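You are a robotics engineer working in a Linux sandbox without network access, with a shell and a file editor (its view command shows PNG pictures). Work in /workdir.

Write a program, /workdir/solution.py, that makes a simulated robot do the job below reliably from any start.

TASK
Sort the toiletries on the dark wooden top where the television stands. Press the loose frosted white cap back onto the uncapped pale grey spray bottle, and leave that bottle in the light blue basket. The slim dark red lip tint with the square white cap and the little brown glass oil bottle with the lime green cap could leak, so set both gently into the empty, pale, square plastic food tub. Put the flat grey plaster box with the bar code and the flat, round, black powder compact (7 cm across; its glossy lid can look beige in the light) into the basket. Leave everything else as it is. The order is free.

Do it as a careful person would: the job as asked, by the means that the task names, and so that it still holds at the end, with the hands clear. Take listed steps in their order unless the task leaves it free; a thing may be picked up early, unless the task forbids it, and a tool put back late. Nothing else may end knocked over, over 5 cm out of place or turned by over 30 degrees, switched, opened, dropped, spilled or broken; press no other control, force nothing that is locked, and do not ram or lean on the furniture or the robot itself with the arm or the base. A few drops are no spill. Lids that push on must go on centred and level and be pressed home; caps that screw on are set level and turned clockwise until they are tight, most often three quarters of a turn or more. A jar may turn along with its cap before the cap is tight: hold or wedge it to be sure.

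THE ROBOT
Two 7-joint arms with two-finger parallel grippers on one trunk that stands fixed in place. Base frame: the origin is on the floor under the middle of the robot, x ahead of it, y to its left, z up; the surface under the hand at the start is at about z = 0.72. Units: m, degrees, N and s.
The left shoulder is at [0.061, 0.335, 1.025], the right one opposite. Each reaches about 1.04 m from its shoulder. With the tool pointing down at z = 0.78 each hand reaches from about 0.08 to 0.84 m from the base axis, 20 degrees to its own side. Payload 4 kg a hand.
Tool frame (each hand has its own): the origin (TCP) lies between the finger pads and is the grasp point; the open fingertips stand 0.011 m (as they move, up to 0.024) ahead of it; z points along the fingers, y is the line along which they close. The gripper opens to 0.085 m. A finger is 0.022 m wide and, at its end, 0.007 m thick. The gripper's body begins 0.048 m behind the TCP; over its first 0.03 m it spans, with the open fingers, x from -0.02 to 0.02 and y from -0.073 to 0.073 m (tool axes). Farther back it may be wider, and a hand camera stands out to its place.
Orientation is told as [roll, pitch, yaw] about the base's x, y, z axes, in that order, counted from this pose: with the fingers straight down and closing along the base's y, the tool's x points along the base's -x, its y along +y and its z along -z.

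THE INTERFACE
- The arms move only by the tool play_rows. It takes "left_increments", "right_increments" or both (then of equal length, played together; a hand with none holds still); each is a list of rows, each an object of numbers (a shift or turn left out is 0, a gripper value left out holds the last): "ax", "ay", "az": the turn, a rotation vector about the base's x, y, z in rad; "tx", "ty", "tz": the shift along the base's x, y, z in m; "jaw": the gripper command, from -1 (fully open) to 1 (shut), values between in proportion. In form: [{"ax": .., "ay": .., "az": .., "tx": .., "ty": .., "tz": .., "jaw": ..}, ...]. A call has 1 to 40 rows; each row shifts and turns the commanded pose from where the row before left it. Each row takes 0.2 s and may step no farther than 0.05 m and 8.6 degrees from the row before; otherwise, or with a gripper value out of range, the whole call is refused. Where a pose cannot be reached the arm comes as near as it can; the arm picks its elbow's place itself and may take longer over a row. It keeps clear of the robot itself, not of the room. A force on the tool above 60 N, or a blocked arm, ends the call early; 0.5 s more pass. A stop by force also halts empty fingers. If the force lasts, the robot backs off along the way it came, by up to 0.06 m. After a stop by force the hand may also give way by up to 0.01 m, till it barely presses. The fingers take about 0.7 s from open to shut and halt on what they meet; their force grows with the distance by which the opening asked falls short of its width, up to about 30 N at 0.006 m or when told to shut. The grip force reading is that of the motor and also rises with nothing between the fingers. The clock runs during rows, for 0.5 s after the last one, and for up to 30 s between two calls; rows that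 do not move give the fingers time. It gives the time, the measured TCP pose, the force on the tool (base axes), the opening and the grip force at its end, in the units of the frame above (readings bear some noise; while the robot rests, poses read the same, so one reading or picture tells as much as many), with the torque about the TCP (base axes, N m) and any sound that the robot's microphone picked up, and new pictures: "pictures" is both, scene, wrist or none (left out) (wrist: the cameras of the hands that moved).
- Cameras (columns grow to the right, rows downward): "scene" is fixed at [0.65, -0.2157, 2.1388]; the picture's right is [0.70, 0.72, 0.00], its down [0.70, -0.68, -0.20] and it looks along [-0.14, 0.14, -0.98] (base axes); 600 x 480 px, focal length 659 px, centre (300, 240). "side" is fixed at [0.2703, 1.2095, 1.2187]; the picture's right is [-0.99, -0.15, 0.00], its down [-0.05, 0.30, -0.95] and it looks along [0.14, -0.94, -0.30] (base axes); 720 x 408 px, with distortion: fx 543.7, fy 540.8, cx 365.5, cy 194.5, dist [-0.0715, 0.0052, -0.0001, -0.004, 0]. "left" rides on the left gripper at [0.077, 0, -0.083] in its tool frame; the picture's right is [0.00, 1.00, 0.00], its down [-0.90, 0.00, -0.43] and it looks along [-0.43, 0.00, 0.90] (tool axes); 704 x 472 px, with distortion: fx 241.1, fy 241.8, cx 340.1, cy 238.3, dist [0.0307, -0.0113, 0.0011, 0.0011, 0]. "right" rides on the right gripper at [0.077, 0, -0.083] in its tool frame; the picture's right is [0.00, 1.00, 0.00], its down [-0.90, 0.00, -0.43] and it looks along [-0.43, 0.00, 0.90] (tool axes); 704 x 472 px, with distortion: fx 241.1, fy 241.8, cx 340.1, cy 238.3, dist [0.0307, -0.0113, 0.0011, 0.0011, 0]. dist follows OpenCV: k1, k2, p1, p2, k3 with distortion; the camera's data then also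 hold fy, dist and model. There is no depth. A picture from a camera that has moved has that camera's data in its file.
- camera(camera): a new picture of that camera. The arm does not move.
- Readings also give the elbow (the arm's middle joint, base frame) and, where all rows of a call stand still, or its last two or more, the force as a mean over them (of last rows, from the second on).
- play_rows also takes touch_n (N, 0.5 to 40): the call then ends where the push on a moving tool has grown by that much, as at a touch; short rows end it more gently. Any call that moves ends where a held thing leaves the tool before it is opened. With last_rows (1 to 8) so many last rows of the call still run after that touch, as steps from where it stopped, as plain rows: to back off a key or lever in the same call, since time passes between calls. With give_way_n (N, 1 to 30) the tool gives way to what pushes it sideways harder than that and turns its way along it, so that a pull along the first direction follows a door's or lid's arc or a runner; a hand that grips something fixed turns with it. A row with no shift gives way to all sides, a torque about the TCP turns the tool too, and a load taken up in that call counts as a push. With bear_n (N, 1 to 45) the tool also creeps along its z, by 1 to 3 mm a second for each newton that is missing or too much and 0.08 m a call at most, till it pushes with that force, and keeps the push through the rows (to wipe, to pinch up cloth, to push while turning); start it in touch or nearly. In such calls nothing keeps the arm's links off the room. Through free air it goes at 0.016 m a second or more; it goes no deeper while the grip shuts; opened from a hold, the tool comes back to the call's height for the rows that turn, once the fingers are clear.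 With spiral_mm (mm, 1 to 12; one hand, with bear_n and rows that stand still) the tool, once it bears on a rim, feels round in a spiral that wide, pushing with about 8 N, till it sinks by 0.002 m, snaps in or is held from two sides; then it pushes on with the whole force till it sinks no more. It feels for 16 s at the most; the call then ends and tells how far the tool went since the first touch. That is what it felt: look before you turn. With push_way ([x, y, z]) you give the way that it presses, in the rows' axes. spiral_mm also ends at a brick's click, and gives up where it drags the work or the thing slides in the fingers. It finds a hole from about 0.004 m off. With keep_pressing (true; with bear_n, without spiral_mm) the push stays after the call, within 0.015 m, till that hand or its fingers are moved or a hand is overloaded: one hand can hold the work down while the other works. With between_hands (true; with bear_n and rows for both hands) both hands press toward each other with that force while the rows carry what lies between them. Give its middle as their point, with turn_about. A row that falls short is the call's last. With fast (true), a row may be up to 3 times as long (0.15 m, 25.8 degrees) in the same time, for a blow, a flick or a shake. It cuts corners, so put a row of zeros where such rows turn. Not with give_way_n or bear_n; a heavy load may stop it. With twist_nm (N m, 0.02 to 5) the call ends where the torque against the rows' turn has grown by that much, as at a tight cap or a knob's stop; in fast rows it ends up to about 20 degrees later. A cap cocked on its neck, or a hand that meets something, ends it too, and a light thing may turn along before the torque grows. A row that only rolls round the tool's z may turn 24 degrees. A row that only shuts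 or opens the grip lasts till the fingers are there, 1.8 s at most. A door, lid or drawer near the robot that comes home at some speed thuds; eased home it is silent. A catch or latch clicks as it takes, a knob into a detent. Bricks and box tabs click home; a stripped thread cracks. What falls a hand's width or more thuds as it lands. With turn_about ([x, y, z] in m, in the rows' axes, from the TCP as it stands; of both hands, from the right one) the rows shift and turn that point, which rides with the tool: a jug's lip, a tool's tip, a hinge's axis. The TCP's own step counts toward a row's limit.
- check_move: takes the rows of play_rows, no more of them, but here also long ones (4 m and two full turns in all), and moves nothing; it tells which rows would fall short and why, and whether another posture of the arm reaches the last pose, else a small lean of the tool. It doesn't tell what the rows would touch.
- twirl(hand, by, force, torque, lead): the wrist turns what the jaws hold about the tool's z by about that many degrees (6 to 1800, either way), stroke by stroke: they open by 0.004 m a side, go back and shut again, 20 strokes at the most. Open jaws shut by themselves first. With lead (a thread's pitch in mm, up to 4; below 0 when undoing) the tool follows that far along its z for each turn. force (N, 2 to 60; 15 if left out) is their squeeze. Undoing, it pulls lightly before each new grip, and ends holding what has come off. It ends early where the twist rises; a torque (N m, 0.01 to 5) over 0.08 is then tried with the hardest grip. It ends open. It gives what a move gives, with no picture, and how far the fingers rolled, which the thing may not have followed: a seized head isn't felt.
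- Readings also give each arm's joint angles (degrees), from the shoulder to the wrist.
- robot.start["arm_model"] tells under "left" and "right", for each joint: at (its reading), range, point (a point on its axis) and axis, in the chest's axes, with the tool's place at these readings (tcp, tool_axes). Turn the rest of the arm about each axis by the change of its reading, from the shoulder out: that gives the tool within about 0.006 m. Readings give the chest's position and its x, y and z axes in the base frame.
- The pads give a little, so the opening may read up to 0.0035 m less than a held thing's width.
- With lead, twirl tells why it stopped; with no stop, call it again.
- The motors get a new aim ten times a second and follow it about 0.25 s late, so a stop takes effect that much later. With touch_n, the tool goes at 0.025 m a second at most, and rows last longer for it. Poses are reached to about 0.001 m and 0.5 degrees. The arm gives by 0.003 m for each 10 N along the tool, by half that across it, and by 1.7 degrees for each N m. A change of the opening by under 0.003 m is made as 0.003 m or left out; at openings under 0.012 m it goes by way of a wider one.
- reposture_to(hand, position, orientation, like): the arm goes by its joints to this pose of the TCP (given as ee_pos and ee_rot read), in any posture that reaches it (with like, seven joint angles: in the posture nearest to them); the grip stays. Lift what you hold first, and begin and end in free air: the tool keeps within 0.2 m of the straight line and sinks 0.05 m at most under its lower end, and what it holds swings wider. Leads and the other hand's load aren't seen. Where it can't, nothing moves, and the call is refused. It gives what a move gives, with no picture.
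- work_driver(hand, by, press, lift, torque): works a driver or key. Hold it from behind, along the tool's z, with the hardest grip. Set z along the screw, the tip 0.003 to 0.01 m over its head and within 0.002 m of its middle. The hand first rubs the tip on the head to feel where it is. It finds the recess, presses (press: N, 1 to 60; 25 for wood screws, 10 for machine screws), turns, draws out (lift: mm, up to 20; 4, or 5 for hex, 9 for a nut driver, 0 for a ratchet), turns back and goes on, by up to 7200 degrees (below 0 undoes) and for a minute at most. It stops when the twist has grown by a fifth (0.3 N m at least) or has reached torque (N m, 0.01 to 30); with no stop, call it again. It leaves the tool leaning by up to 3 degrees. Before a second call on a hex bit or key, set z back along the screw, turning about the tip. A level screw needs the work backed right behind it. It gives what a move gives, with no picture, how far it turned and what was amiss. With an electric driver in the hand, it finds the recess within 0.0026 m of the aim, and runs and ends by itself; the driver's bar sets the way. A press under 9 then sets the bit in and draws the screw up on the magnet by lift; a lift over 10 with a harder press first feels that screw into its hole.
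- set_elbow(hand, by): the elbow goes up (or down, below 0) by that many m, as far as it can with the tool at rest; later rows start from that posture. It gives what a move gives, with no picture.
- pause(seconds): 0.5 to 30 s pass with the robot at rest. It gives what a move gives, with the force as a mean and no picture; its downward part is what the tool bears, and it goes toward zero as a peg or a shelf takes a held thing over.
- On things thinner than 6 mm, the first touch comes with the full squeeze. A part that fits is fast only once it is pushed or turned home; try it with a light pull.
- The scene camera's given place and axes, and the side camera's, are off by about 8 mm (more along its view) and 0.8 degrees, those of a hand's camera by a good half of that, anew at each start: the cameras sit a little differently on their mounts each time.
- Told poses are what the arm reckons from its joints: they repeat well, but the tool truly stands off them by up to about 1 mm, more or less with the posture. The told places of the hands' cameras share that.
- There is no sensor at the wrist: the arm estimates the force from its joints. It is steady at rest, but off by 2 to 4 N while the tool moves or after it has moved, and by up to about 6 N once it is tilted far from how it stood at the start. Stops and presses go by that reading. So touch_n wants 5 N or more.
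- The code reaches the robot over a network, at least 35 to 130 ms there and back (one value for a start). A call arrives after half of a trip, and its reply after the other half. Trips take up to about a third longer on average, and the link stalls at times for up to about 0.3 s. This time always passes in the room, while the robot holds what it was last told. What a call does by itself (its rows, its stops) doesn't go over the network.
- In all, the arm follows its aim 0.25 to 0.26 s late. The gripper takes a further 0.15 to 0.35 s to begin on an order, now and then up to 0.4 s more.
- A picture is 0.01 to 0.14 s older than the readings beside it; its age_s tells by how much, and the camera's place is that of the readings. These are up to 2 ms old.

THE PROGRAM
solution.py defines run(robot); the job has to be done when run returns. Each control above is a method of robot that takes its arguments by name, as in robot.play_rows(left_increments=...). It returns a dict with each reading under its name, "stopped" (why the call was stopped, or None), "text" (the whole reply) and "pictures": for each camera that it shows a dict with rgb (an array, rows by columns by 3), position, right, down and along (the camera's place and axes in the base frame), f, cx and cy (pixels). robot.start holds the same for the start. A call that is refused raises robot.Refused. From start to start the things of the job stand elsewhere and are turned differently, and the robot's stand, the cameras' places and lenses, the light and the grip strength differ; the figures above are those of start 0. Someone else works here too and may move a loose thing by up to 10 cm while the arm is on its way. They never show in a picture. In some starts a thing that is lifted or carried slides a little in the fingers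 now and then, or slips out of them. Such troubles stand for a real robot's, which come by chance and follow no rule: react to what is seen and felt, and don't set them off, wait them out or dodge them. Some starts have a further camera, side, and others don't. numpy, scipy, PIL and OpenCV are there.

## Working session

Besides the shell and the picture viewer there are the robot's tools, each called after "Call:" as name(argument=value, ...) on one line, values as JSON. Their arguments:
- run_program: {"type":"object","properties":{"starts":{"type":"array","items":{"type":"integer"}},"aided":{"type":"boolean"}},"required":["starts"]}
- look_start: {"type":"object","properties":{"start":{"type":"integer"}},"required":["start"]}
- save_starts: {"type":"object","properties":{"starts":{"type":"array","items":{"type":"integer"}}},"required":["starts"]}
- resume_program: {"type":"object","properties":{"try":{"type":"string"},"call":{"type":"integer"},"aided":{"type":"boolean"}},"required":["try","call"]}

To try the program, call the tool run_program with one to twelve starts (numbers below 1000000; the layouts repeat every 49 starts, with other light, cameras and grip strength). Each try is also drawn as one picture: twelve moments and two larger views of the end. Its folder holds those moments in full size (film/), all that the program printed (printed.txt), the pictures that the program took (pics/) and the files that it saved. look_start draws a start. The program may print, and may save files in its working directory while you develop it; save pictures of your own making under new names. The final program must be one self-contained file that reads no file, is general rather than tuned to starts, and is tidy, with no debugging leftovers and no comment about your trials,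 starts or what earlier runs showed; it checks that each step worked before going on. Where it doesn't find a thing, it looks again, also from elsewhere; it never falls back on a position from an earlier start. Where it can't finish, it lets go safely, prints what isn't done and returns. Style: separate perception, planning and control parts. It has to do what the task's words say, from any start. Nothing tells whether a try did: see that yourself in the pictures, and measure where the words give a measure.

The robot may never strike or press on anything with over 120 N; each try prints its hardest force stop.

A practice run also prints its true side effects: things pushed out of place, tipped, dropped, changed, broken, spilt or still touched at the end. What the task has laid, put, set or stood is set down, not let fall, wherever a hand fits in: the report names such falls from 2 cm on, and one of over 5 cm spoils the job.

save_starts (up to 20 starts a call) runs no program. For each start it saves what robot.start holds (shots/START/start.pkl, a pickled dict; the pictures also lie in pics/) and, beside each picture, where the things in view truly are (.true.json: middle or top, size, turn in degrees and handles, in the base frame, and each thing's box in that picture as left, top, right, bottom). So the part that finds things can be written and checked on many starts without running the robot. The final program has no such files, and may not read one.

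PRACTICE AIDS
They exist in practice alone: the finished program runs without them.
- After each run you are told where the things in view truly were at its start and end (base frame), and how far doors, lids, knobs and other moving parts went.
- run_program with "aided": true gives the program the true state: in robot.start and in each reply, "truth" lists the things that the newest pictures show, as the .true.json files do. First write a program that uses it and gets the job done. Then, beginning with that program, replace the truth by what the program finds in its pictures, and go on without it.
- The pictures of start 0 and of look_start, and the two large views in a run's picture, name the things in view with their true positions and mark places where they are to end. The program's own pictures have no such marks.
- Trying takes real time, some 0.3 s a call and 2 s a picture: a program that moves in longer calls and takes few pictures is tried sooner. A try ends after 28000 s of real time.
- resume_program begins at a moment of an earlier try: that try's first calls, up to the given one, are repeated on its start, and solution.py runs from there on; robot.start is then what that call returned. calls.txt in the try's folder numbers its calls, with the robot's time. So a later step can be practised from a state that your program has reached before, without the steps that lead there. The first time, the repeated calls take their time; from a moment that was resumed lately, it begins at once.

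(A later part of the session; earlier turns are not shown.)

```bash
cd /workdir; cat src/a_common.py src/d_control.py
```

```text
"""Sort the toiletries on the television's top.

Parts, in this order:
  models      what the hand and the things of the job look like
  perception  pictures -> the top's edge, camera mounts, heights, poses of things
  planning    poses and paths that are within reach and keep clear of the room
  control     the two arms
  the job     the steps, each with its check
"""
from contextlib import suppress
from copy import copy
from dataclasses import dataclass, replace
from functools import lru_cache, partial
from itertools import combinations, cycle, islice, product
from typing import Callable

import cv2
import numpy as np
from scipy import ndimage
from scipy.optimize import least_squares
from scipy.spatial import cKDTree
from scipy.spatial.transform import Rotation

TOP = 0.72
HANDS = ("left", "right")
UP = np.array([0.0, 0.0, 1.0])


class Trouble(Exception):
    """A step did not go as planned; it may be tried again."""


class OutOfReach(Trouble):
    """A move cannot be made; nothing has happened."""


def other_side(side):
    return "right" if side == "left" else "left"


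def unit(v):
    return v / np.maximum(np.linalg.norm(v, axis=-1, keepdims=True), 1e-12)


def way(degrees):
    """The level unit vector with this azimuth."""
    a = np.radians(degrees)
    return np.stack([np.cos(a), np.sin(a), np.zeros_like(a)], -1)


def azimuth(v):
    return np.degrees(np.arctan2(v[..., 1], v[..., 0]))


def about_z(degrees):
    return Rotation.from_euler("z", degrees, degrees=True).as_matrix()


def signed_angle(a, b, axis):
    return np.degrees(np.arctan2(np.sum(np.cross(a, b) * axis, -1), np.sum(a * b, -1)))


def at_height(point, z):
    return np.array([point[0], point[1], z])


def level_distance(a, b):
    return float(np.linalg.norm(a[:2] - b[:2]))


def ramp(x, zero, one):
    """0 at `zero`, 1 at `one`, linear in between."""
    return np.clip((x - zero) / (one - zero), 0.0, 1.0)


@dataclass(frozen=True)
class Pose:
    """A place `p` and axes `R` (as columns); both may hold many along leading dimensions."""
    p: np.ndarray
    R: np.ndarray

    def __getitem__(self, index):
        return Pose(self.p[index], self.R[index])

    def __matmul__(self, inner):
        return Pose(self.p + (self.R @ inner.p[..., None])[..., 0], self.R @ inner.R)

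    def inverse(self):
        back = np.swapaxes(self.R, -1, -2)
        return Pose(-(back @ self.p[..., None])[..., 0], back)

    def apply(self, points):
        return self.p[..., None, :] + points @ np.swapaxes(self.R, -1, -2)

    def shifted(self, by):
        return Pose(self.p + by, self.R)

    @property
    def yaw(self):
        return azimuth(self.R[..., 0])

    @staticmethod
    def stack(poses):
        return Pose(np.array([a.p for a in poses]), np.array([a.R for a in poses]))


# ======================================================================================
# Models
# ======================================================================================

FULL_OPENING = 0.085
OPEN_PADS = (0.0102, 0.0426, 0.0096)    # x, y and z of the inner corner that the fully open pads show
FINGERS_DOWN = np.diag([-1.0, 1.0, -1.0])
CAMERA_PITCH = 25.5
CAMERA_MOUNT = Pose(np.array([0.077, 0.0, -0.083]),
                    Rotation.from_euler("zy", [90, -CAMERA_PITCH], degrees=True).as_matrix())


def fingertip(opening):
    """How far the fingertips stand ahead of the TCP."""
    return float(np.interp(opening, [0.0, 0.02, 0.039, 0.047, 0.068, 0.085],
                           [0.024, 0.024, 0.0225, 0.021, 0.0167, 0.011]))


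def hand_links(opening):
    """The fingers and the palm in the tool frame: (half width in x, corners in y and z)."""
    y, z = opening / 2, fingertip(opening)
    knuckle = (y + 0.033, z - 0.046)
    driver = (0.066 + 0.09 * opening, -0.088 + 0.1 * (FULL_OPENING - opening))
    finger = [
        (0.011, [(y, z), (y + 0.007, z), (y + 0.012, z - 0.038), (y, z - 0.038)]),
        (0.0135, [(y + 0.008, z - 0.025), knuckle, (y + 0.004, z - 0.052)]),
        (0.0135, [knuckle, (y + 0.018, z - 0.058), (driver[0] - 0.02, driver[1] - 0.008), driver]),
        (0.0195, [(y + 0.002, z - 0.044), (y + 0.016, z - 0.046), (0.022, -0.088), (0.006, -0.082)]),
    ]
    other = [(half, [(-a, b) for a, b in corners]) for half, corners in finger]
    palm = (0.02, [(-0.018, -0.05), (0.018, -0.05), (0.04, -0.08), (-0.04, -0.08)])
    return finger + other + [palm]


@lru_cache(None)
def outline(length, width, corner, gap):
    """Points about `gap` apart round a rectangle with rounded corners, and their outward normals."""
    a, b = length / 2 - corner, width / 2 - corner
    points, normals = [], []
    for k, (centre, half) in enumerate([((a, b), b), ((-a, b), a), ((-a, -b), b), ((a, -b), a)]):
        centre, n = np.array([*centre, 0.0]), round(2 * half / gap)
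        for i in range(n):
            points.append(centre + corner * way(90.0 * k) - way(90.0 * k + 90) * 2 * half * (i + 0.5) / n)
            normals.append(way(90.0 * k))
        n = round(corner * np.pi / 2 / gap)
        for i in range(n):
            normals.append(way(90.0 * (k + (i + 0.5) / n)))
            points.append(centre + corner * normals[-1])
    return np.array(points), np.array(normals)


@dataclass(frozen=True)
class Colours:
    """How the top of a thing looks, in logarithms of the pixel values."""
    red: float          # red less green
    blue: float         # blue less green
    light: float        # brightness less that of the picture's bright parts
    contrast: float     # brightness less that just outside its outline
    spread: float       # from its dark parts to its bright ones
    motley: float       # how far its hues differ from one another


@dataclass(frozen=True)
class Thing:
    """A thing as it stands; its frame lies in the middle of its foot, x along its length."""
    name: str
    top: tuple                          # length, width and corner radius of its top face
    height: float                       # of that face's outline
    looks: Callable[[Colours], float]   # 0 to 1: how well these colours fit
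    rim: float = 0.0                    # for an open container, the width of its rim
    girth: float = 0.0                  # its diameter, where that exceeds the top's
    shoulder: float = 0.0               # the height at which that girth shows as an edge from above
    grips: tuple = ()                   # how high above its foot the pads may end, best first
    play: float = 0.008                 # the usual room on either side between it and the open pads
    squeeze: float = 0.008              # by how much the opening asked falls short of its width

    @property
    def round(self):
        return 2 * self.top[2] >= self.top[0]

    @property
    def symmetry(self):
        return 90 if self.top[0] == self.top[1] else 180

    @property
    def footprint(self):
        return (self.girth, self.girth, self.girth / 2) if self.girth else self.top

    def edges(self, gap):
        """Points on its outline as seen from above, in its own frame, and their normals."""
        insets = [0.0, self.rim] if self.rim > 0.004 else [0.0]
        rings = [self.ring(inset, gap) for inset in insets]
        if self.shoulder:
            points, normals = outline(*self.footprint, gap)
            rings.append((points + self.shoulder * UP, normals))
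        return np.vstack([r[0] for r in rings]), np.vstack([r[1] for r in rings])

    def ring(self, inset, gap):
        length, width, corner = self.top
        points, normals = outline(length - 2 * inset, width - 2 * inset, max(corner - inset, 0.0), gap)
        return points + self.height * UP, normals


def outside(thing, local):
    """How far points, given in a thing's frame, lie outside its footprint."""
    length, width, corner = thing.footprint
    x, y = np.abs(local[..., 0]) - length / 2 + corner, np.abs(local[..., 1]) - width / 2 + corner
    return np.hypot(np.maximum(x, 0), np.maximum(y, 0)) + np.minimum(np.maximum(x, y), 0) - corner


def pale_blue(c):
    return ramp(c.blue - c.red, 0.03, 0.12) * ramp(c.blue - c.red, 0.9, 0.6) * ramp(c.light, -0.9, -0.5)


def neutral(c):
    return ramp(abs(c.red) + abs(c.blue), 0.45, 0.28)


def plain_white(c):
    return neutral(c) * ramp(c.light, -0.9, -0.4) * ramp(c.spread, 0.5, 0.25) * ramp(c.contrast, 0.0, 0.2)


def lime(c):
    return ramp(c.blue, -0.25, -0.45) * ramp(c.red, -0.5, -0.3) * ramp(c.red, 0.15, 0.05)


def printed_grey(c):
    return neutral(c) * ramp(c.spread, 0.12, 0.25) * ramp(c.light, -1.3, -0.9) * ramp(c.motley, 0.3, 0.15)


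def glossy_black(c):
    return ramp(abs(c.red) + abs(c.blue), 0.6, 0.35) * (1 - 0.25 * ramp(c.light, -0.6, -0.2))


BASKET = Thing("basket", (0.2275, 0.1675, 0.056), 0.108, pale_blue, rim=0.0065)
TUB = Thing("tub", (0.092, 0.092, 0.02), 0.05, lambda c: neutral(c) * ramp(c.light, -1.0, -0.6), rim=0.003)
BOTTLE = Thing("spray bottle", (0.0205, 0.0205, 0.01025), 0.1325, plain_white, girth=0.0382, shoulder=0.102)
CAP = Thing("cap", (0.0385, 0.0385, 0.01925), 0.0345, plain_white, grips=(0.0175,), squeeze=0.0055)
TINT = Thing("lip tint", (0.0175, 0.0175, 0.001), 0.101, plain_white, grips=(0.074, 0.08, 0.086), play=0.005)
OIL = Thing("oil bottle", (0.015, 0.015, 0.0075), 0.074, lime, girth=0.021, grips=(0.03, 0.038), squeeze=0.011)
PLASTERS = Thing("plaster box", (0.06, 0.047, 0.0), 0.018, printed_grey, grips=(0.004, 0.007, 0.01),
                 play=0.006, squeeze=0.004)
COMPACT = Thing("powder compact", (0.0675, 0.0675, 0.03375), 0.017, glossy_black, grips=(0.003, 0.005, 0.007))
THINGS = (BASKET, TUB, BOTTLE, CAP, TINT, OIL, PLASTERS, COMPACT)

# In this order, each thing leaves room for the hand that moves the next.
GOALS = {CAP: BOTTLE, OIL: TUB, TINT: TUB, COMPACT: BASKET, PLASTERS: BASKET}

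FLOOR = 0.003           # thickness of the containers' floors
WALL_SLOPE = 0.16       # how far their walls draw in per metre of depth
CAP_SEAT = 0.102        # height above the bottle's foot of the cap's rim when it is on
COLLAR = 0.112          # height of the collar's top, over which the cap only just fits


# ======================================================================================
# Control
# ======================================================================================

def jaw_command(opening):
    return float(np.clip(1 - 2 * opening / FULL_OPENING, -1, 1))


def rows_along(start, path, stride):
    """Rows for play_rows that lead from `start` through every stride-th pose of the path."""
    count = len(path.p)
    rows, last = [], start
    for i in np.round(np.linspace(0, count, int(np.ceil(count / stride)) + 1)[1:]).astype(int) - 1:
        turn = Rotation.from_matrix(path.R[i] @ last.R.T).as_rotvec()
        rows.append(dict(zip(("tx", "ty", "tz", "ax", "ay", "az"), map(float, (*(path.p[i] - last.p), *turn)))))
        last = path[i]
    return rows


class Arm:
    """One arm: its latest readings, what it holds, and its moves."""

    def __init__(self, robot, side):
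        self.robot, self.side = robot, side
        self.reply = robot.start
        self.mount_error = None
        self.hold = None
        self.snapped = False

    def read(self, name):
        return self.reply[f"{self.side}_{name}"]

    @property
    def pose(self):
        turn = Rotation.from_euler("xyz", self.read("ee_rot"), degrees=True).as_matrix()
        return Pose(np.array(self.read("ee_pos"), float), turn @ FINGERS_DOWN)

    @property
    def opening(self):
        return self.read("opening")

    @property
    def load(self):
        """The pose of the held thing."""
        return self.pose @ self.hold.pose

    @property
    def roll(self):
        return self.read("joint angles")[6] * (1 if self.side == "left" else -1)

    @property
    def bearing(self):
        """The angle of the first joint at which the shoulder faces the wrist."""
        wrist = self.pose.p - WRIST_TO_TCP * self.pose.R[:, 2]
        return float(azimuth(wrist - SHOULDERS[self.side])) * (-1 if self.side == "left" else 1)

    @property
    def wound_up(self):
        return abs(self.read("joint angles")[0] - self.bearing) > 90

    def picture(self):
        view = View(self.side, self.robot.camera(camera=self.side)["pictures"][self.side], self.pose, self.opening)
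        view.remount(self.mount_error)
        return view

    def call(self, control, **arguments):
        try:
            return getattr(self.robot, control)(**arguments)
        except self.robot.Refused as refusal:
            raise OutOfReach(f"the {self.side} arm refused a move: {refusal}") from refusal

    def play(self, rows, **options):
        """Play rows; gives why they were stopped, if so. Raises Trouble if the load slips."""
        self.reply = self.call("play_rows", **{f"{self.side}_increments": rows}, **options)
        self.snapped |= any("heard" in line and "snap" in line for line in self.reply["text"].splitlines())
        stopped = self.reply["stopped"]
        if self.hold and not self.feels(self.hold):
            self.check_hold()
        return stopped

    @property
    def squeezing(self):
        return self.read("finger_force") > 4

    def feels(self, hold):
        return self.squeezing and -0.0045 < self.opening - hold.width < 0.008

    def check_hold(self):
        """Let the fingers come to rest; raises Trouble if they are empty or have a new part of the load."""
        self.reply = self.call("pause", seconds=1.5)
        hold = self.hold
        if not self.squeezing:
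            self.open_to(hold.loose)
            raise Trouble(f"the {hold.thing.name} slipped out of the fingers")
        if not self.feels(hold):
            self.hold = hold.at_its_end(self.opening)
            raise Trouble(f"the {hold.thing.name} slipped in the fingers")

    def check_reach(self, rows):
        if "fall short" in self.call("check_move", **{f"{self.side}_increments": rows})["text"]:
            raise OutOfReach(f"the {self.side} arm cannot follow the path")

    def follow(self, path, stride=4):
        """Move through free air along the path; with a load, slowly and a short way at a time."""
        stride, count = (min(stride, 2), 5) if self.hold else (stride, 40)
        rows = rows_along(self.pose, path, stride)
        for i in range(0, len(rows), count):
            if i % 40 == 0:
                self.check_reach(rows[i:i + 40])
            if stopped := self.play(rows[i:i + count]):
                raise Trouble(f"the {self.side} arm was stopped: {stopped}")

    def go(self, end, stride=2):
        self.follow(straight(self.side, self.pose, end, self.roll), stride)

    def settle(self, target, tolerance=0.0005):
        """Go to a pose close by, correcting until the readings agree with it."""
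        for _ in range(5):
            if np.linalg.norm(target.p - self.pose.p) < tolerance:
                return
            self.play(rows_along(self.pose, straight(self.side, self.pose, target, self.roll), 1))

    def lower_to(self, z, step=0.002):
        """Go straight down to this height; tells whether something was touched on the way."""
        while self.pose.p[2] > z + 0.0015:
            drop = min(self.pose.p[2] - z, 40 * step)
            count = int(np.ceil(drop / step - 1e-6))
            rows, before = [{"tz": -drop / count}] * count, self.pose.p[2]
            self.check_reach(rows)
            if self.play(rows, touch_n=5):
                return True
            if drop < 40 * step or before - self.pose.p[2] < drop / 2:
                break
        return False

    def feel_along(self, path):
        """Follow a path of small steps till its end or a touch."""
        rows = rows_along(self.pose, path, 1)
        self.check_reach(rows)
        self.play(rows, touch_n=5)

    def raise_elbow(self):
        """Bring the elbow back up if it has sagged."""
        sag = posture(self.side, self.pose)[4][2] - self.read("elbow")[2]
        if sag > 0.035:
            self.reply = self.call("set_elbow", hand=self.side, by=float(sag))

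    def unwind(self):
        """Swing the shoulder round to the hand's side; the hand has to be in free air."""
        self.reply = self.call("reposture_to", hand=self.side, position=self.read("ee_pos"),
                               orientation=self.read("ee_rot"), like=[self.bearing, 10, 0, 90, 0, 80, 0])

    def open_to(self, opening):
        self.hold = None
        if abs(opening - self.opening) > 0.002:
            self.play([{"jaw": jaw_command(opening)}])

    def grip(self, hold):
        self.play([{"jaw": jaw_command(hold.tight)}])
        if not self.feels(hold):
            self.open_to(hold.wide)
            raise Trouble(f"the fingers did not close on the {hold.thing.name}")
        self.hold = hold

    def press_until_snap(self, most):
        """Push straight down, a little harder each time, till something snaps or at `most` newtons."""
        start, resting = self.pose.p, self.read("ft_force")[2]
        for _ in range(24):
            if self.snapped or self.read("ft_force")[2] - resting > most:
                break
            drift = 0.7 * (start - self.pose.p)
            if self.play([{"tx": float(drift[0]), "ty": float(drift[1]), "tz": -0.002}]):
                break
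```

```bash
cd /workdir; cat src/b_perception.py
```

```text
# ======================================================================================
# Perception: pictures
# ======================================================================================

@dataclass(frozen=True)
class Grid:
    """A level patch of square cells; rows run along the frame's x, columns along its y."""
    frame: Pose
    shape: tuple
    cell: float

    @staticmethod
    def around(point, radius, cell):
        n = 2 * round(radius / cell) + 1
        corner = at_height(point[:2] - (n // 2) * cell, 0.0)
        return Grid(Pose(corner, np.eye(3)), (n, n), cell)

    def place(self, row, column, z):
        local = np.stack(np.broadcast_arrays(row * self.cell, column * self.cell, z), -1)
        return self.frame.p + local @ self.frame.R.T

    def places(self, z):
        return self.place(*np.indices(self.shape), z)

    def index(self, points):
        return ((points - self.frame.p) @ self.frame.R)[..., :2] / self.cell


def tone(values):
    """Pixel values on a logarithmic scale, on which a change of the light is only an offset."""
    return np.log(values + 20)


class View:
    """An undistorted picture, the pose of its camera, and which pixels show the room.

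    A hand's camera is placed by the pose of its tool, so that the two agree with each other.
    """

    def __init__(self, camera, picture, tool=None, opening=None):
        self.camera, self.tool, self.opening = camera, tool, opening
        raw = np.ascontiguousarray(picture["rgb"], np.uint8)
        self.size = raw.shape[1::-1]
        self.K = np.array([[picture["f"], 0, picture["cx"]],
                           [0, picture.get("fy", picture["f"]), picture["cy"]], [0, 0, 1.0]])
        maps = cv2.initUndistortRectifyMap(self.K, np.array(picture.get("dist", [0] * 5), float),
                                           None, self.K, self.size, cv2.CV_32FC1)
        self.rgb = cv2.remap(raw, *maps, cv2.INTER_CUBIC)
        covered = cv2.remap(np.ones(raw.shape[:2], np.uint8), *maps, cv2.INTER_NEAREST)
        self.covered = cv2.erode(covered, np.ones((5, 5)), borderValue=0)
        self.smooth = cv2.GaussianBlur(self.rgb.astype(np.float32), (0, 0), 0.7)
        tones = tone(self.smooth[::4, ::4])
        self.white = float(np.percentile(tones.mean(2), 90))
        self.white_rgb = np.percentile(tones, 90, axis=(0, 1))
        axes = np.column_stack([picture[k] for k in ("right", "down", "along")])
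        self.told = Pose(np.array(picture["position"], float), Rotation.from_matrix(axes).as_matrix())
        if tool is not None:
            self.told = tool @ CAMERA_MOUNT
        self.remount(None)

    def remount(self, error):
        """Take the camera to sit off its told pose by `error` (None where that is not known)."""
        self.pose = self.told if error is None else self.told @ error
        self.mask = self.covered.copy()
        if self.tool is not None:
            for half, corners in hand_links(self.opening):
                link = np.array([(x, *c) for x in (-half, half) for c in corners])
                self.hide(self.tool.apply(link), 18 if error is None else 4)

    def hide(self, points, margin):
        """Mask the outline of these points, widened by so many pixels."""
        hull = cv2.convexHull(np.clip(self.project(points), -5000, 5000).astype(np.int32))
        cv2.fillConvexPoly(self.mask, hull, 0)
        cv2.polylines(self.mask, [hull], True, 0, 2 * margin)

    def project(self, points):
        q = (points - self.pose.p) @ self.pose.R @ self.K.T
        return np.where(q[..., 2:] > 1e-3, q[..., :2] / np.maximum(q[..., 2:], 1e-3), -1e4)

    def sample(self, image, points, mode=cv2.INTER_LINEAR):
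        pixels = self.project(points).astype(np.float32).reshape(-1, points.shape[-2], 2)
        return cv2.remap(image, pixels, None, mode).reshape(points.shape[:-1] + image.shape[2:])

    def shows(self, points):
        return self.sample(self.mask, points, cv2.INTER_NEAREST) > 0

    def pixel_size(self, points):
        return ((points - self.pose.p) @ self.pose.R[:, 2]) / self.K[0, 0]

    def flatten(self, grid, z):
        """The picture's tones as seen on the level plane at height z, and which cells it shows."""
        origin = grid.place(0, 0, z)
        steps = [grid.place(0, 1, z) - origin, grid.place(1, 0, z) - origin, origin - self.pose.p]
        H = self.K @ self.pose.R.T @ np.column_stack(steps)
        size, inverse = grid.shape[::-1], cv2.WARP_INVERSE_MAP
        image = cv2.warpPerspective(tone(self.smooth), H, size, flags=inverse | cv2.INTER_LINEAR)
        shown = cv2.warpPerspective(self.mask, H, size, flags=inverse | cv2.INTER_NEAREST)
        rows, columns = np.ogrid[:grid.shape[0], :grid.shape[1]]
        ahead = H[2, 0] * columns + H[2, 1] * rows + H[2, 2] > 0.02
        return image, (cv2.erode(shown, np.ones((3, 3))) > 0) & ahead


def gradients(image):
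    """Change per cell along the rows' and the columns' index."""
    return (cv2.Sobel(image, cv2.CV_32F, 0, 1, scale=1 / 8), cv2.Sobel(image, cv2.CV_32F, 1, 0, scale=1 / 8))


def find_front_edge(views):
    """A frame on the straight edge where the bright floor gives way to the dark top.

    Its x points from the edge into the top, its y along the edge. The pictures agree better on its
    direction than on its place: from before the top, the dark cabinet under it shows as well.
    """
    grid = Grid.around(np.array([0.45, 0.0]), 0.9, 0.005)
    places = grid.places(TOP)
    angles, bin_width, bins = np.arange(-80.0, 80.0, 0.5), 0.01, 100
    votes = np.zeros((len(views), len(angles), bins))
    for view, own in zip(views, votes):
        image, shown = view.flatten(grid, TOP)
        bright = ramp(image[..., 0] - view.white_rgb[0], -0.7, -0.35).astype(np.float32)
        darker = -np.stack(gradients(cv2.GaussianBlur(bright, (0, 0), 1.0)), -1)
        strength = np.linalg.norm(darker, axis=-1)
        wide = cv2.blur(bright, (17, 17))
        ok = shown & (strength > 0.08) & (wide > 0.25) & (wide < 0.75)
        spots, toward, weight = places[ok], azimuth(darker[ok]), strength[ok]
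        for row, angle in enumerate(angles):
            near = np.abs(toward - angle) < 6
            own[row] = np.histogram(spots[near] @ way(angle), bins, (0, bins * bin_width), weights=weight[near])[0]
    votes = ndimage.gaussian_filter(votes, (0, 1.5, 0.8))
    votes[..., :10] = 0
    direction = angles[votes.max(2).sum(0).argmax()]
    votes = votes.sum(0) * (np.abs(angles - direction) < 6)[:, None]
    row, column = np.unravel_index(votes.argmax(), votes.shape)
    return Pose(way(angles[row]) * (column + 0.5) * bin_width, about_z(angles[row]))


def find_blue_patch(views, edge):
    """How far along the edge the largest light blue patch lies."""
    grid = Grid(edge.shifted(-edge.R[:, 1]), (20, 200), 0.01)
    evidence = np.zeros(grid.shape[1])
    for view in views:
        image, shown = view.flatten(grid, TOP + 0.07)
        red, green, blue = np.moveaxis(image, -1, 0)
        bright = ramp(blue - view.white_rgb[2], -1.0, -0.5)
        evidence += (shown * bright * ramp(blue - red, 0.1, 0.3) * ramp(green - red, 0.05, 0.15)).sum(0)
    return ndimage.gaussian_filter1d(evidence, 8).argmax() * grid.cell - 1.0


# ======================================================================================
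# Perception: how a hand's camera really sits
# ======================================================================================

def landmarks(view):
    """Rays (camera frame) and descriptors of the picture's distinct spots."""
    grey = (255 * (cv2.cvtColor(view.rgb, cv2.COLOR_RGB2GRAY) / 255.0) ** 0.7).astype(np.uint8)
    spots, codes = cv2.SIFT_create(1500, contrastThreshold=0.015).detectAndCompute(grey, view.mask)
    if len(spots) < 2:
        return np.zeros((0, 3)), np.zeros((0, 128), np.float32)
    pixels = np.array([(s.pt[0] - 0.25, s.pt[1] - 0.25, 1.0) for s in spots])
    return unit(pixels @ np.linalg.inv(view.K).T), np.sqrt(codes / codes.sum(1, keepdims=True))


def match(codes_a, codes_b):
    """Indices of the descriptors that clearly belong together."""
    likeness = codes_a @ codes_b.T
    rows, best = np.arange(len(likeness)), likeness.argmax(1)
    second = np.partition(likeness, -2, axis=1)[:, -2]
    ok = (1 - likeness[rows, best] < 0.56 * (1 - second)) & (likeness.argmax(0)[best] == rows)
    return rows[ok], best[ok]


def fingertip_edges():
    """Points on the silhouette of the fully open pads (tool frame), the edges' ways and normals."""
    half, gap, tip = OPEN_PADS
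    rows = []
    for s in (-1, 1):
        rows += [((half, s * (gap + y), tip), (0, 1, 0), (0, 0, 1)) for y in np.linspace(0.002, 0.005, 8)]
        rows += [((x, s * gap, tip), (1, 0, 0), (0, -s, 0)) for x in np.linspace(-0.005, 0.008, 10)]
        rows += [((-half, s * gap, tip - z), (0, 0, 1), (0, -s, 0)) for z in np.linspace(0.004, 0.018, 10)]
    return np.moveaxis(np.array(rows), 1, 0)


def fingertip_rays(views):
    """Rays (camera frame) to the points of fingertip_edges, from pictures with open fingers."""
    tips, ways, normals = fingertip_edges()
    backlit = copy(views[0])
    backlit.smooth = np.percentile([view.smooth for view in views], 85, axis=0).astype(np.float32)
    backlit.pose, grey = CAMERA_MOUNT, tone(backlit.smooth.mean(2))
    across, along = np.arange(-0.018, 0.0181, 0.001), np.arange(-0.024, 0.0241, 0.002)
    shifts = np.array(list(product(across, across, along))) @ CAMERA_MOUNT.R.T

    def contrast(part):
        beside, within = (backlit.sample(grey, tips + 0.0008 * s * normals - part[:, None]) for s in (1, -1))
        return np.clip(beside - within, -0.3, 0.3).mean(1)

    contrasts = np.concatenate([contrast(part) for part in np.array_split(shifts, 8)])
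    backlit.pose = CAMERA_MOUNT.shifted(shifts[contrasts.argmax()])
    _, shift, _ = trace_edges(backlit, tips, normals, ways, 0.001)
    return unit(backlit.pose.inverse().apply(tips + shift[:, None] * normals))


def find_mount_error(views):
    """How the camera sits off its told pose, from pictures with open fingers; None if unsure.

    The rays to each spot of the room have to meet, and the fingertips have to show where they are.
    """
    marks = [landmarks(view) for view in views]
    pairs = []
    for a, b in combinations(range(len(views)), 2):
        apart = np.linalg.norm(views[a].told.p - views[b].told.p)
        if 0.03 < apart < 0.25 and len(marks[a][0]) and len(marks[b][0]):
            i, j = match(marks[a][1], marks[b][1])
            pairs.append((views[a].told, views[b].told, marks[a][0][i], marks[b][0][j]))
    if len(views) < 4 or sum(len(pair[2]) for pair in pairs) < 200:
        return None
    focal, tip_rays = views[0].K[0, 0], fingertip_rays(views)
    tips, tip_ways, _ = fingertip_edges()

    def error_of(x):
        return Pose(x[:3], Rotation.from_rotvec(x[3:]).as_matrix())

    def room_misses(x):
        error, pixels = error_of(x), []
        for told_a, told_b, rays_a, rays_b in pairs:
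            a, b = told_a @ error, told_b @ error
            rays_a, rays_b = rays_a @ a.R.T, rays_b @ b.R.T
            plane_a, plane_b = np.cross(a.p - b.p, rays_a), np.cross(a.p - b.p, rays_b)
            pixels.append(focal * np.sum(plane_a * rays_b, 1) / np.sqrt(np.sum(plane_a ** 2 + plane_b ** 2, 1)))
        return np.concatenate(pixels)

    def tip_misses(x):
        camera = CAMERA_MOUNT @ error_of(x)
        return focal * np.sum(unit(np.cross(tips - camera.p, tip_ways)) * (tip_rays @ camera.R.T), 1)

    x = least_squares(lambda x: np.r_[tip_misses(x), 1000 * x[3:]], np.zeros(6), x_scale=1e-3).x
    plausible = np.abs(room_misses(x)) < 12
    for spread in (2.0, 1.0, 0.4):
        x = least_squares(lambda x: np.r_[room_misses(x)[plausible], np.tile(tip_misses(x), 10)], x,
                          loss="cauchy", f_scale=spread, x_scale=1e-3).x
    agree = max(np.median(np.abs(room_misses(x))), np.median(np.abs(tip_misses(x)))) < 1.0
    return error_of(x) if agree else None


# ======================================================================================
# Perception: things
# ======================================================================================

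@dataclass(frozen=True)
class Sighting:
    pose: Pose
    support: float      # the share of its visible outline that the pictures bear out
    likeness: float     # how well its colours fit

    @property
    def score(self):
        return self.support * self.likeness


def edge_field(views, grid, z):
    """Edge directions (as doubled angles) on a plane, averaged: only what lies in it adds up."""
    field_sum, weights = np.zeros(grid.shape, np.complex64), np.zeros(grid.shape, np.float32)
    places = grid.places(z).astype(np.float32)
    for view in views:
        image, shown = view.flatten(grid, z)
        if shown.any():
            gx, gy = gradients(image)
            xx, yy, xy = (cv2.transform(a, np.full((1, 3), 1 / 3)) for a in (gx * gx, gy * gy, gx * gy))
            offset = places - view.pose.p.astype(np.float32)
            weight = shown / np.einsum("ijk,ijk->ij", offset, offset) ** 2
            field_sum += (xx - yy + 2j * xy) * (weight / (xx + yy + 0.04 ** 2))
            weights += weight
    return field_sum / np.maximum(weights, 1e-6)


def outline_peaks(thing, field, grid, z, count, within):
    """The poses at which the thing's outline best follows the edges of a field."""
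    points, normals = thing.edges(grid.cell)
    on_top = points[:, 2] == thing.height
    points, normals = points[on_top], normals[on_top]
    radius = np.hypot(*thing.top[:2]) / 2
    half = int(radius / grid.cell) + 3
    turns = 1 if thing.round else int(np.ceil(np.radians(thing.symmetry) * radius / (1.5 * grid.cell)))
    yaws = np.arange(turns) * thing.symmetry / turns
    parts = [cv2.GaussianBlur(part, (0, 0), 0.6) for part in (field.real.copy(), field.imag.copy())]
    best, best_yaw = np.zeros(grid.shape, np.float32), np.zeros(grid.shape)
    for yaw in yaws:
        cells = np.round((points @ about_z(yaw).T)[:, :2] / grid.cell).astype(int) + half
        kernel = np.zeros((2 * half + 1,) * 2, complex)
        np.add.at(kernel, tuple(cells.T), np.exp(2j * np.radians(azimuth(normals) + yaw)) / len(points))
        response = sum(cv2.filter2D(part, -1, k.astype(np.float32), borderType=cv2.BORDER_CONSTANT)
                       for part, k in zip(parts, (kernel.real, kernel.imag)))
        best_yaw[response > best] = yaw
        best = np.maximum(best, response)
    rows, columns = np.nonzero((best == cv2.dilate(best, np.ones((7, 7)))) & (best > 0.12) & within)
    order = np.argsort(-best[rows, columns])[:count]
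    return [(best[r, c], Pose(grid.place(r, c, z - thing.height), grid.frame.R @ about_z(best_yaw[r, c])))
            for r, c in zip(rows[order], columns[order])]


def colours_at(thing, pose, views):
    """The colours of the thing's top if it stood at this pose; None if no picture shows it."""
    short = thing.top[1]
    insets = [thing.rim / 2] if thing.rim else np.array([0.14, 0.24, 0.34, 0.44]) * short
    inside = pose.apply(np.vstack([thing.ring(float(inset), short / 12)[0] for inset in insets]))
    beside = pose.apply(thing.ring(-0.004, short / 12)[0])
    rows = []
    for view in sorted(views, key=lambda v: np.linalg.norm(v.pose.p - pose.p))[:8]:
        shown, shown_beside = view.shows(inside), view.shows(beside)
        if shown.mean() > 0.3 and shown_beside.mean() > 0.2:
            colours = tone(view.sample(view.smooth, inside)[shown])
            red, green, blue = np.median(colours, 0)
            dark, light, bright = np.percentile(colours.mean(1), [10, 50, 90])
            around = np.median(tone(view.sample(view.smooth, beside)[shown_beside]).mean(1))
            hues = colours[:, [0, 2]] - colours[:, [1]] - (red - green, blue - green)
            rows.append((red - green, blue - green, light - view.white, light - around, bright - dark,
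                         np.percentile(np.abs(hues).sum(1), 85)))
    return Colours(*np.median(rows, 0)) if rows else None


def trace_edges(view, points, normals, ways, reach):
    """For points of an outline: whether the view shows them, how far along the normal an edge
    lies, and how sharp that edge is (little where it runs across the outline's way)."""
    size = view.pixel_size(points)
    offsets = np.linspace(-1, 1, 21) * (reach + 1.5 * size)[:, None]
    lines = points[:, None] + offsets[..., None] * normals[:, None]
    colours = view.sample(view.smooth, lines)
    gap = offsets[:, 1] - offsets[:, 0]
    slope = np.linalg.norm(colours[:, 2:] - colours[:, :-2], axis=-1) * (size / (2 * gap))[:, None]
    inner = slope[:, 1:-1]
    peaks = inner * (inner >= slope[:, :-2]) * (inner > slope[:, 2:])
    at = (peaks * np.exp(-0.5 * (offsets[:, 2:-2] / reach) ** 2)).argmax(1)
    rows = np.arange(len(at))
    before, peak, after = slope[rows, at], slope[rows, at + 1], slope[rows, at + 2]
    between = np.clip(0.5 * (after - before) / np.maximum(2 * peak - before - after, 1e-6), -1, 1)
    aside = view.sample(view.smooth, lines[rows, at + 2, None] + (ways * size[:, None])[:, None] * [[-1], [1]])
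    crossing = np.linalg.norm(aside[:, 1] - aside[:, 0], axis=-1) / 2
    level = np.linalg.norm(colours[rows, at + 2], axis=-1) + 35
    shown = view.shows(lines[:, ::10]).all(1)
    return shown, offsets[rows, at + 2] + gap * between, (peaks[rows, at] - 2.5 * crossing) / level


def fit_outline(thing, pose, views, free="xy", reach=0.003):
    """Move the pose till the thing's outline lies on the pictures' edges; also gives the support.

    `free` names what may change besides the turn about its axis: x, y, z and t for the tilt.
    """
    local, local_normals = thing.edges(min(thing.top[1] / 14, 0.004))
    views = sorted(views, key=lambda v: np.linalg.norm(v.pose.p - pose.p))[:8]
    stiffness = np.array([1e-6 if c in free else 1e6 for c in "xyztt"] + [1e6 if thing.round else 1e-9, 0.05])
    support = 0.0
    for window in (reach, reach / 2, 0.001, 0.001):
        points, normals, axis = pose.apply(local), local_normals @ pose.R.T, pose.R[:, 2]
        centre = pose.p + thing.height * axis
        rows, shifts, weights, sizes, votes = [], [], [], [], []
        for view in views:
            shown, shift, step = trace_edges(view, points, normals, np.cross(axis, normals), window)
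            rays = unit(points - view.pose.p)
            lever = normals - axis * (np.sum(rays * normals, 1) / (rays @ axis))[:, None]
            jacobian = np.column_stack([lever @ pose.R, np.cross(points - centre, lever) @ pose.R, np.ones(len(rays))])
            rows.append(jacobian[shown])
            shifts.append(shift[shown])
            weights.append(ramp(step, 0.005, 0.025)[shown])
            sizes.append(view.pixel_size(points)[shown])
            votes.append(np.full(shown.sum(), shown.mean()))
        rows, shifts, weights, sizes, votes = map(np.concatenate, (rows, shifts, weights, sizes, votes))
        if len(rows) < 0.3 * len(local):
            return pose, 0.0
        x, tolerance = np.zeros(7), 0.0003 + 0.5 * sizes
        for widen in (4, 2, 1, 1):
            agree = 1 / (1 + ((shifts - rows @ x) / (widen * tolerance)) ** 2)
            weight = weights * agree * (0.001 / tolerance) ** 2
            weight /= max(weight.sum(), 1e-9)
            x = np.linalg.solve(rows.T * weight @ rows + np.diag(stiffness), rows.T * weight @ shifts)
        near = np.abs(shifts - rows @ np.r_[x[:6], np.clip(x[6], -0.0008, 0.0008)]) < 1.3 * tolerance
        support = float(np.average(weights * near, weights=votes / sizes ** 2))
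        axes = pose.R @ Rotation.from_rotvec(x[3:6]).as_matrix()
        pose = Pose(centre + pose.R @ x[:3] - thing.height * axes[:, 2], axes)
    return pose, support


def views_of(point, views):
    """The views by the camera that came nearest to the point: one camera agrees best with itself."""
    nearest = sorted(views, key=lambda view: np.linalg.norm(view.pose.p - point))[:5]
    camera = max(HANDS, key=lambda side: sum(view.camera == side for view in nearest))
    return [view for view in views if view.camera == camera]


def examine(thing, pose, views, free="xy", reach=0.003):
    """What the pictures say of a thing that is thought to stand at about this pose."""
    pose, support = fit_outline(thing, pose, views, free, reach)
    colours = colours_at(thing, pose, views)
    return Sighting(pose, support, float(thing.looks(colours)) if colours else 0.0)


def sighting_on_top(thing, views, grid, within):
    """Where on a grid the pictures best show this thing, on the top or a container's floor; None if nowhere."""
    foot = TOP + FLOOR / 2
    z = foot + thing.height
    rated = []
    for strength, pose in outline_peaks(thing, edge_field(views, grid, z), grid, z, 12, within):
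        colours = colours_at(thing, pose, views)
        if colours:
            rated.append((strength * thing.looks(colours), pose))
    found = [examine(thing, pose, views_of(pose.p, views), "xyz")
             for merit, pose in sorted(rated, key=lambda r: -r[0])[:3] if merit > 0.02]
    return max((s for s in found if abs(s.pose.p[2] - foot) < 0.006), key=lambda s: s.score, default=None)


def sighting_in_fingers(thing, pose, view, farthest):
    """Where a held thing shows that may have slid from this pose, a little up or as far down as given."""
    fits = [fit_outline(thing, pose.shifted(z * UP), [view], "z", 0.004) for z in np.arange(-0.028, 0.0201, 0.004)]
    possible = [fit for fit in fits if -farthest < fit[0].p[2] - pose.p[2] < 0.02]
    best, _ = max(possible, key=lambda fit: fit[1], default=(pose, 0.0))
    return examine(thing, best, [view], "z")


def sighting_in_basket(thing, basket, views):
    """Where a flat thing shows that lies, maybe aslant, on what is in the basket; None if nowhere."""
    grid, views = Grid.around(basket.p, BASKET.top[0] / 2, 0.0015), views_of(basket.p, views)
    within = outside(BASKET, (grid.places(TOP) - basket.p) @ basket.R) < -0.02
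    peaks = [peak for z in TOP + np.arange(0.065, 0.125, 0.01)
             for peak in outline_peaks(thing, edge_field(views, grid, z), grid, z, 3, within)]
    tilts = Rotation.from_rotvec(np.radians(24) * np.vstack([np.zeros(3), way(np.arange(0.0, 360, 45))])).as_matrix()
    fits = [fit_outline(thing, Pose(pose.p + thing.height * (UP - tilt[:, 2]), tilt @ pose.R), views, "xyzt", 0.004)
            for _, pose in sorted(peaks, key=lambda peak: -peak[0])[:8] for tilt in tilts]
    return examine(thing, max(fits, key=lambda fit: fit[1])[0], views, "xyzt") if fits else None


# ======================================================================================
# Perception: heights
# ======================================================================================

def disparities(left, right, span, band=130, overlap=20):
    """The disparity of each pixel of the left picture, worked out band by band to save memory."""
    matcher = cv2.StereoSGBM_create(0, span, 5, P1=600, P2=2400, disp12MaxDiff=1, preFilterCap=31,
                                    uniquenessRatio=12, speckleWindowSize=40, speckleRange=1,
                                    mode=cv2.STEREO_SGBM_MODE_HH)
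    bands = []
    for first in range(0, len(left), band):
        rows = slice(max(first - overlap, 0), first + band + overlap)
        bands.append(matcher.compute(left[rows], right[rows])[first - rows.start:][:band])
    return np.vstack(bands) / 16


def stereo_points(a, b):
    """Points of the room from two pictures taken side by side from above."""
    focal, width, height = a.K[0, 0], 680, 520
    base = np.linalg.norm(b.pose.p - a.pose.p)
    right = (b.pose.p - a.pose.p) / base
    along = unit(right * right[2] - UP)
    axes = np.column_stack([right, np.cross(along, right), along])
    above = (a.pose.p[2] + b.pose.p[2]) / 2 - TOP
    least = int(0.85 * focal * base / (above + 0.1))
    span = 16 * int(np.clip((focal * base / max(above - 0.16, 0.04) - least) // 16 + 1, 3, 10))
    images, masks, centres = [], [], [width / 2 + 80 - least / 2, width / 2 + 80 + least / 2]
    for view, centre in zip((a, b), centres):
        K = np.array([[focal, 0, centre], [0, focal, height / 2], [0, 0, 1]])
        H = K @ axes.T @ view.pose.R @ np.linalg.inv(view.K)
        images.append(cv2.warpPerspective((255 * (view.smooth / 255) ** 0.6).astype(np.uint8), H, (width, height)))
        masks.append(cv2.warpPerspective(view.mask, H, (width, height), flags=cv2.INTER_NEAREST) > 0)
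    disparity = disparities(*images, span)
    texture = cv2.blur(np.abs(gradients(cv2.cvtColor(images[0], cv2.COLOR_RGB2GRAY))[1]), (3, 3))
    rows, columns = np.nonzero((disparity > 0) & masks[0] & (texture > 1.5))
    disparity = disparity[rows, columns]
    partners = np.maximum(np.round(columns - disparity).astype(int), 0)
    differs = np.abs(images[0][rows, columns].astype(int) - images[1][rows, partners]).max(1)
    rays = np.column_stack([(columns - centres[0]) / focal, (rows - height / 2) / focal, np.ones(len(rows))])
    points = a.pose.p + rays @ axes.T * (focal * base / (disparity + least))[:, None]
    return points[masks[1][rows, partners] & (differs < 45)]


def find_relief(views, grid):
    """For each cell, the greatest height that several pairs of pictures agree on (else the top's)."""
    shape, lowest = (*grid.shape, 64), TOP - 4 * grid.cell
    votes, hit = np.zeros(shape, np.uint8), np.zeros(shape, bool)
    for a, b in combinations(views, 2):
        apart = b.pose.p - a.pose.p
        if a.camera == b.camera and 0.03 < np.linalg.norm(apart) < 0.16 and abs(unit(apart)[2]) < 0.55:
            points = stereo_points(a, b)
            cells = np.round(np.column_stack([grid.index(points), (points[:, 2] - lowest) / grid.cell])).astype(int)
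            seen = np.zeros(shape, bool)
            seen[tuple(cells[((cells >= 0) & (cells < shape)).all(1)].T)] = True
            hit |= seen
            votes += ndimage.maximum_filter(seen, (2, 2, 3))
    solid = hit & (votes >= 3)
    parts, _ = ndimage.label(ndimage.maximum_filter(solid, 2))
    solid &= np.bincount(parts[solid], minlength=parts.max() + 1)[parts] >= 20
    return np.maximum(lowest + grid.cell * (solid * np.arange(shape[2])).max(2), TOP)


def count_shades(views, grid, z, least=-np.inf, most=np.inf):
    """For each cell at height z: how many views show it so bright, in parts of the wood's brightness,
    and how many show it at all."""
    fitting, seen = np.zeros(grid.shape), np.zeros(grid.shape)
    front = slice(round(0.06 / grid.cell), round(0.21 / grid.cell))
    for view in views:
        on_top, shown = view.flatten(grid, TOP)
        if shown[front].any():
            wood = np.exp(np.percentile(on_top.max(2)[front][shown[front]], 30)) - 20
            image, shown = view.flatten(grid, z)
            brightness = np.exp(image.max(2)) - 20
            fitting += shown & (brightness > least * wood) & (brightness < most * wood)
            seen += shown
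    return fitting, seen


def find_bare_wood(views, grid):
    """The cells that are neither beyond the top nor covered by something flat and pale."""
    pale, seen = count_shades(views, grid, TOP, least=1.6)
    return pale < 0.6 * seen


def find_wall(views, grid):
    """For each column of the grid, the first row that is taken by the television; None if unseen.

    The television is the space above the top that looks black from everywhere. Beside it, the
    hands may go a little deeper.
    """
    black, seen = count_shades(views, grid, TOP + 0.08, most=0.6)
    depth = round(0.045 / grid.cell)
    is_black = (black > 0.8 * seen).astype(np.uint8)
    thick = cv2.morphologyEx(is_black, cv2.MORPH_OPEN, np.ones((depth | 1, 5)), borderValue=0)
    parts, count = ndimage.label(thick)
    if not count:
        return None
    screen = parts == np.bincount(parts[parts > 0]).argmax()
    face = int(np.median(screen.argmax(0)[screen.any(0)]))
    behind = slice(face + depth // 2, face + 2 * depth)
    taken = black[behind].sum(0) >= 0.6 * seen[behind].sum(0)
    taken = ndimage.minimum_filter1d(ndimage.maximum_filter1d(taken, 2 * depth + 1), 2 * depth + 1)
    runs, _ = ndimage.label(taken)
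    beside = ~np.isin(runs, runs[screen.any(0) & taken])
    return face + beside * round(0.06 / grid.cell) - round(0.006 / grid.cell)
```

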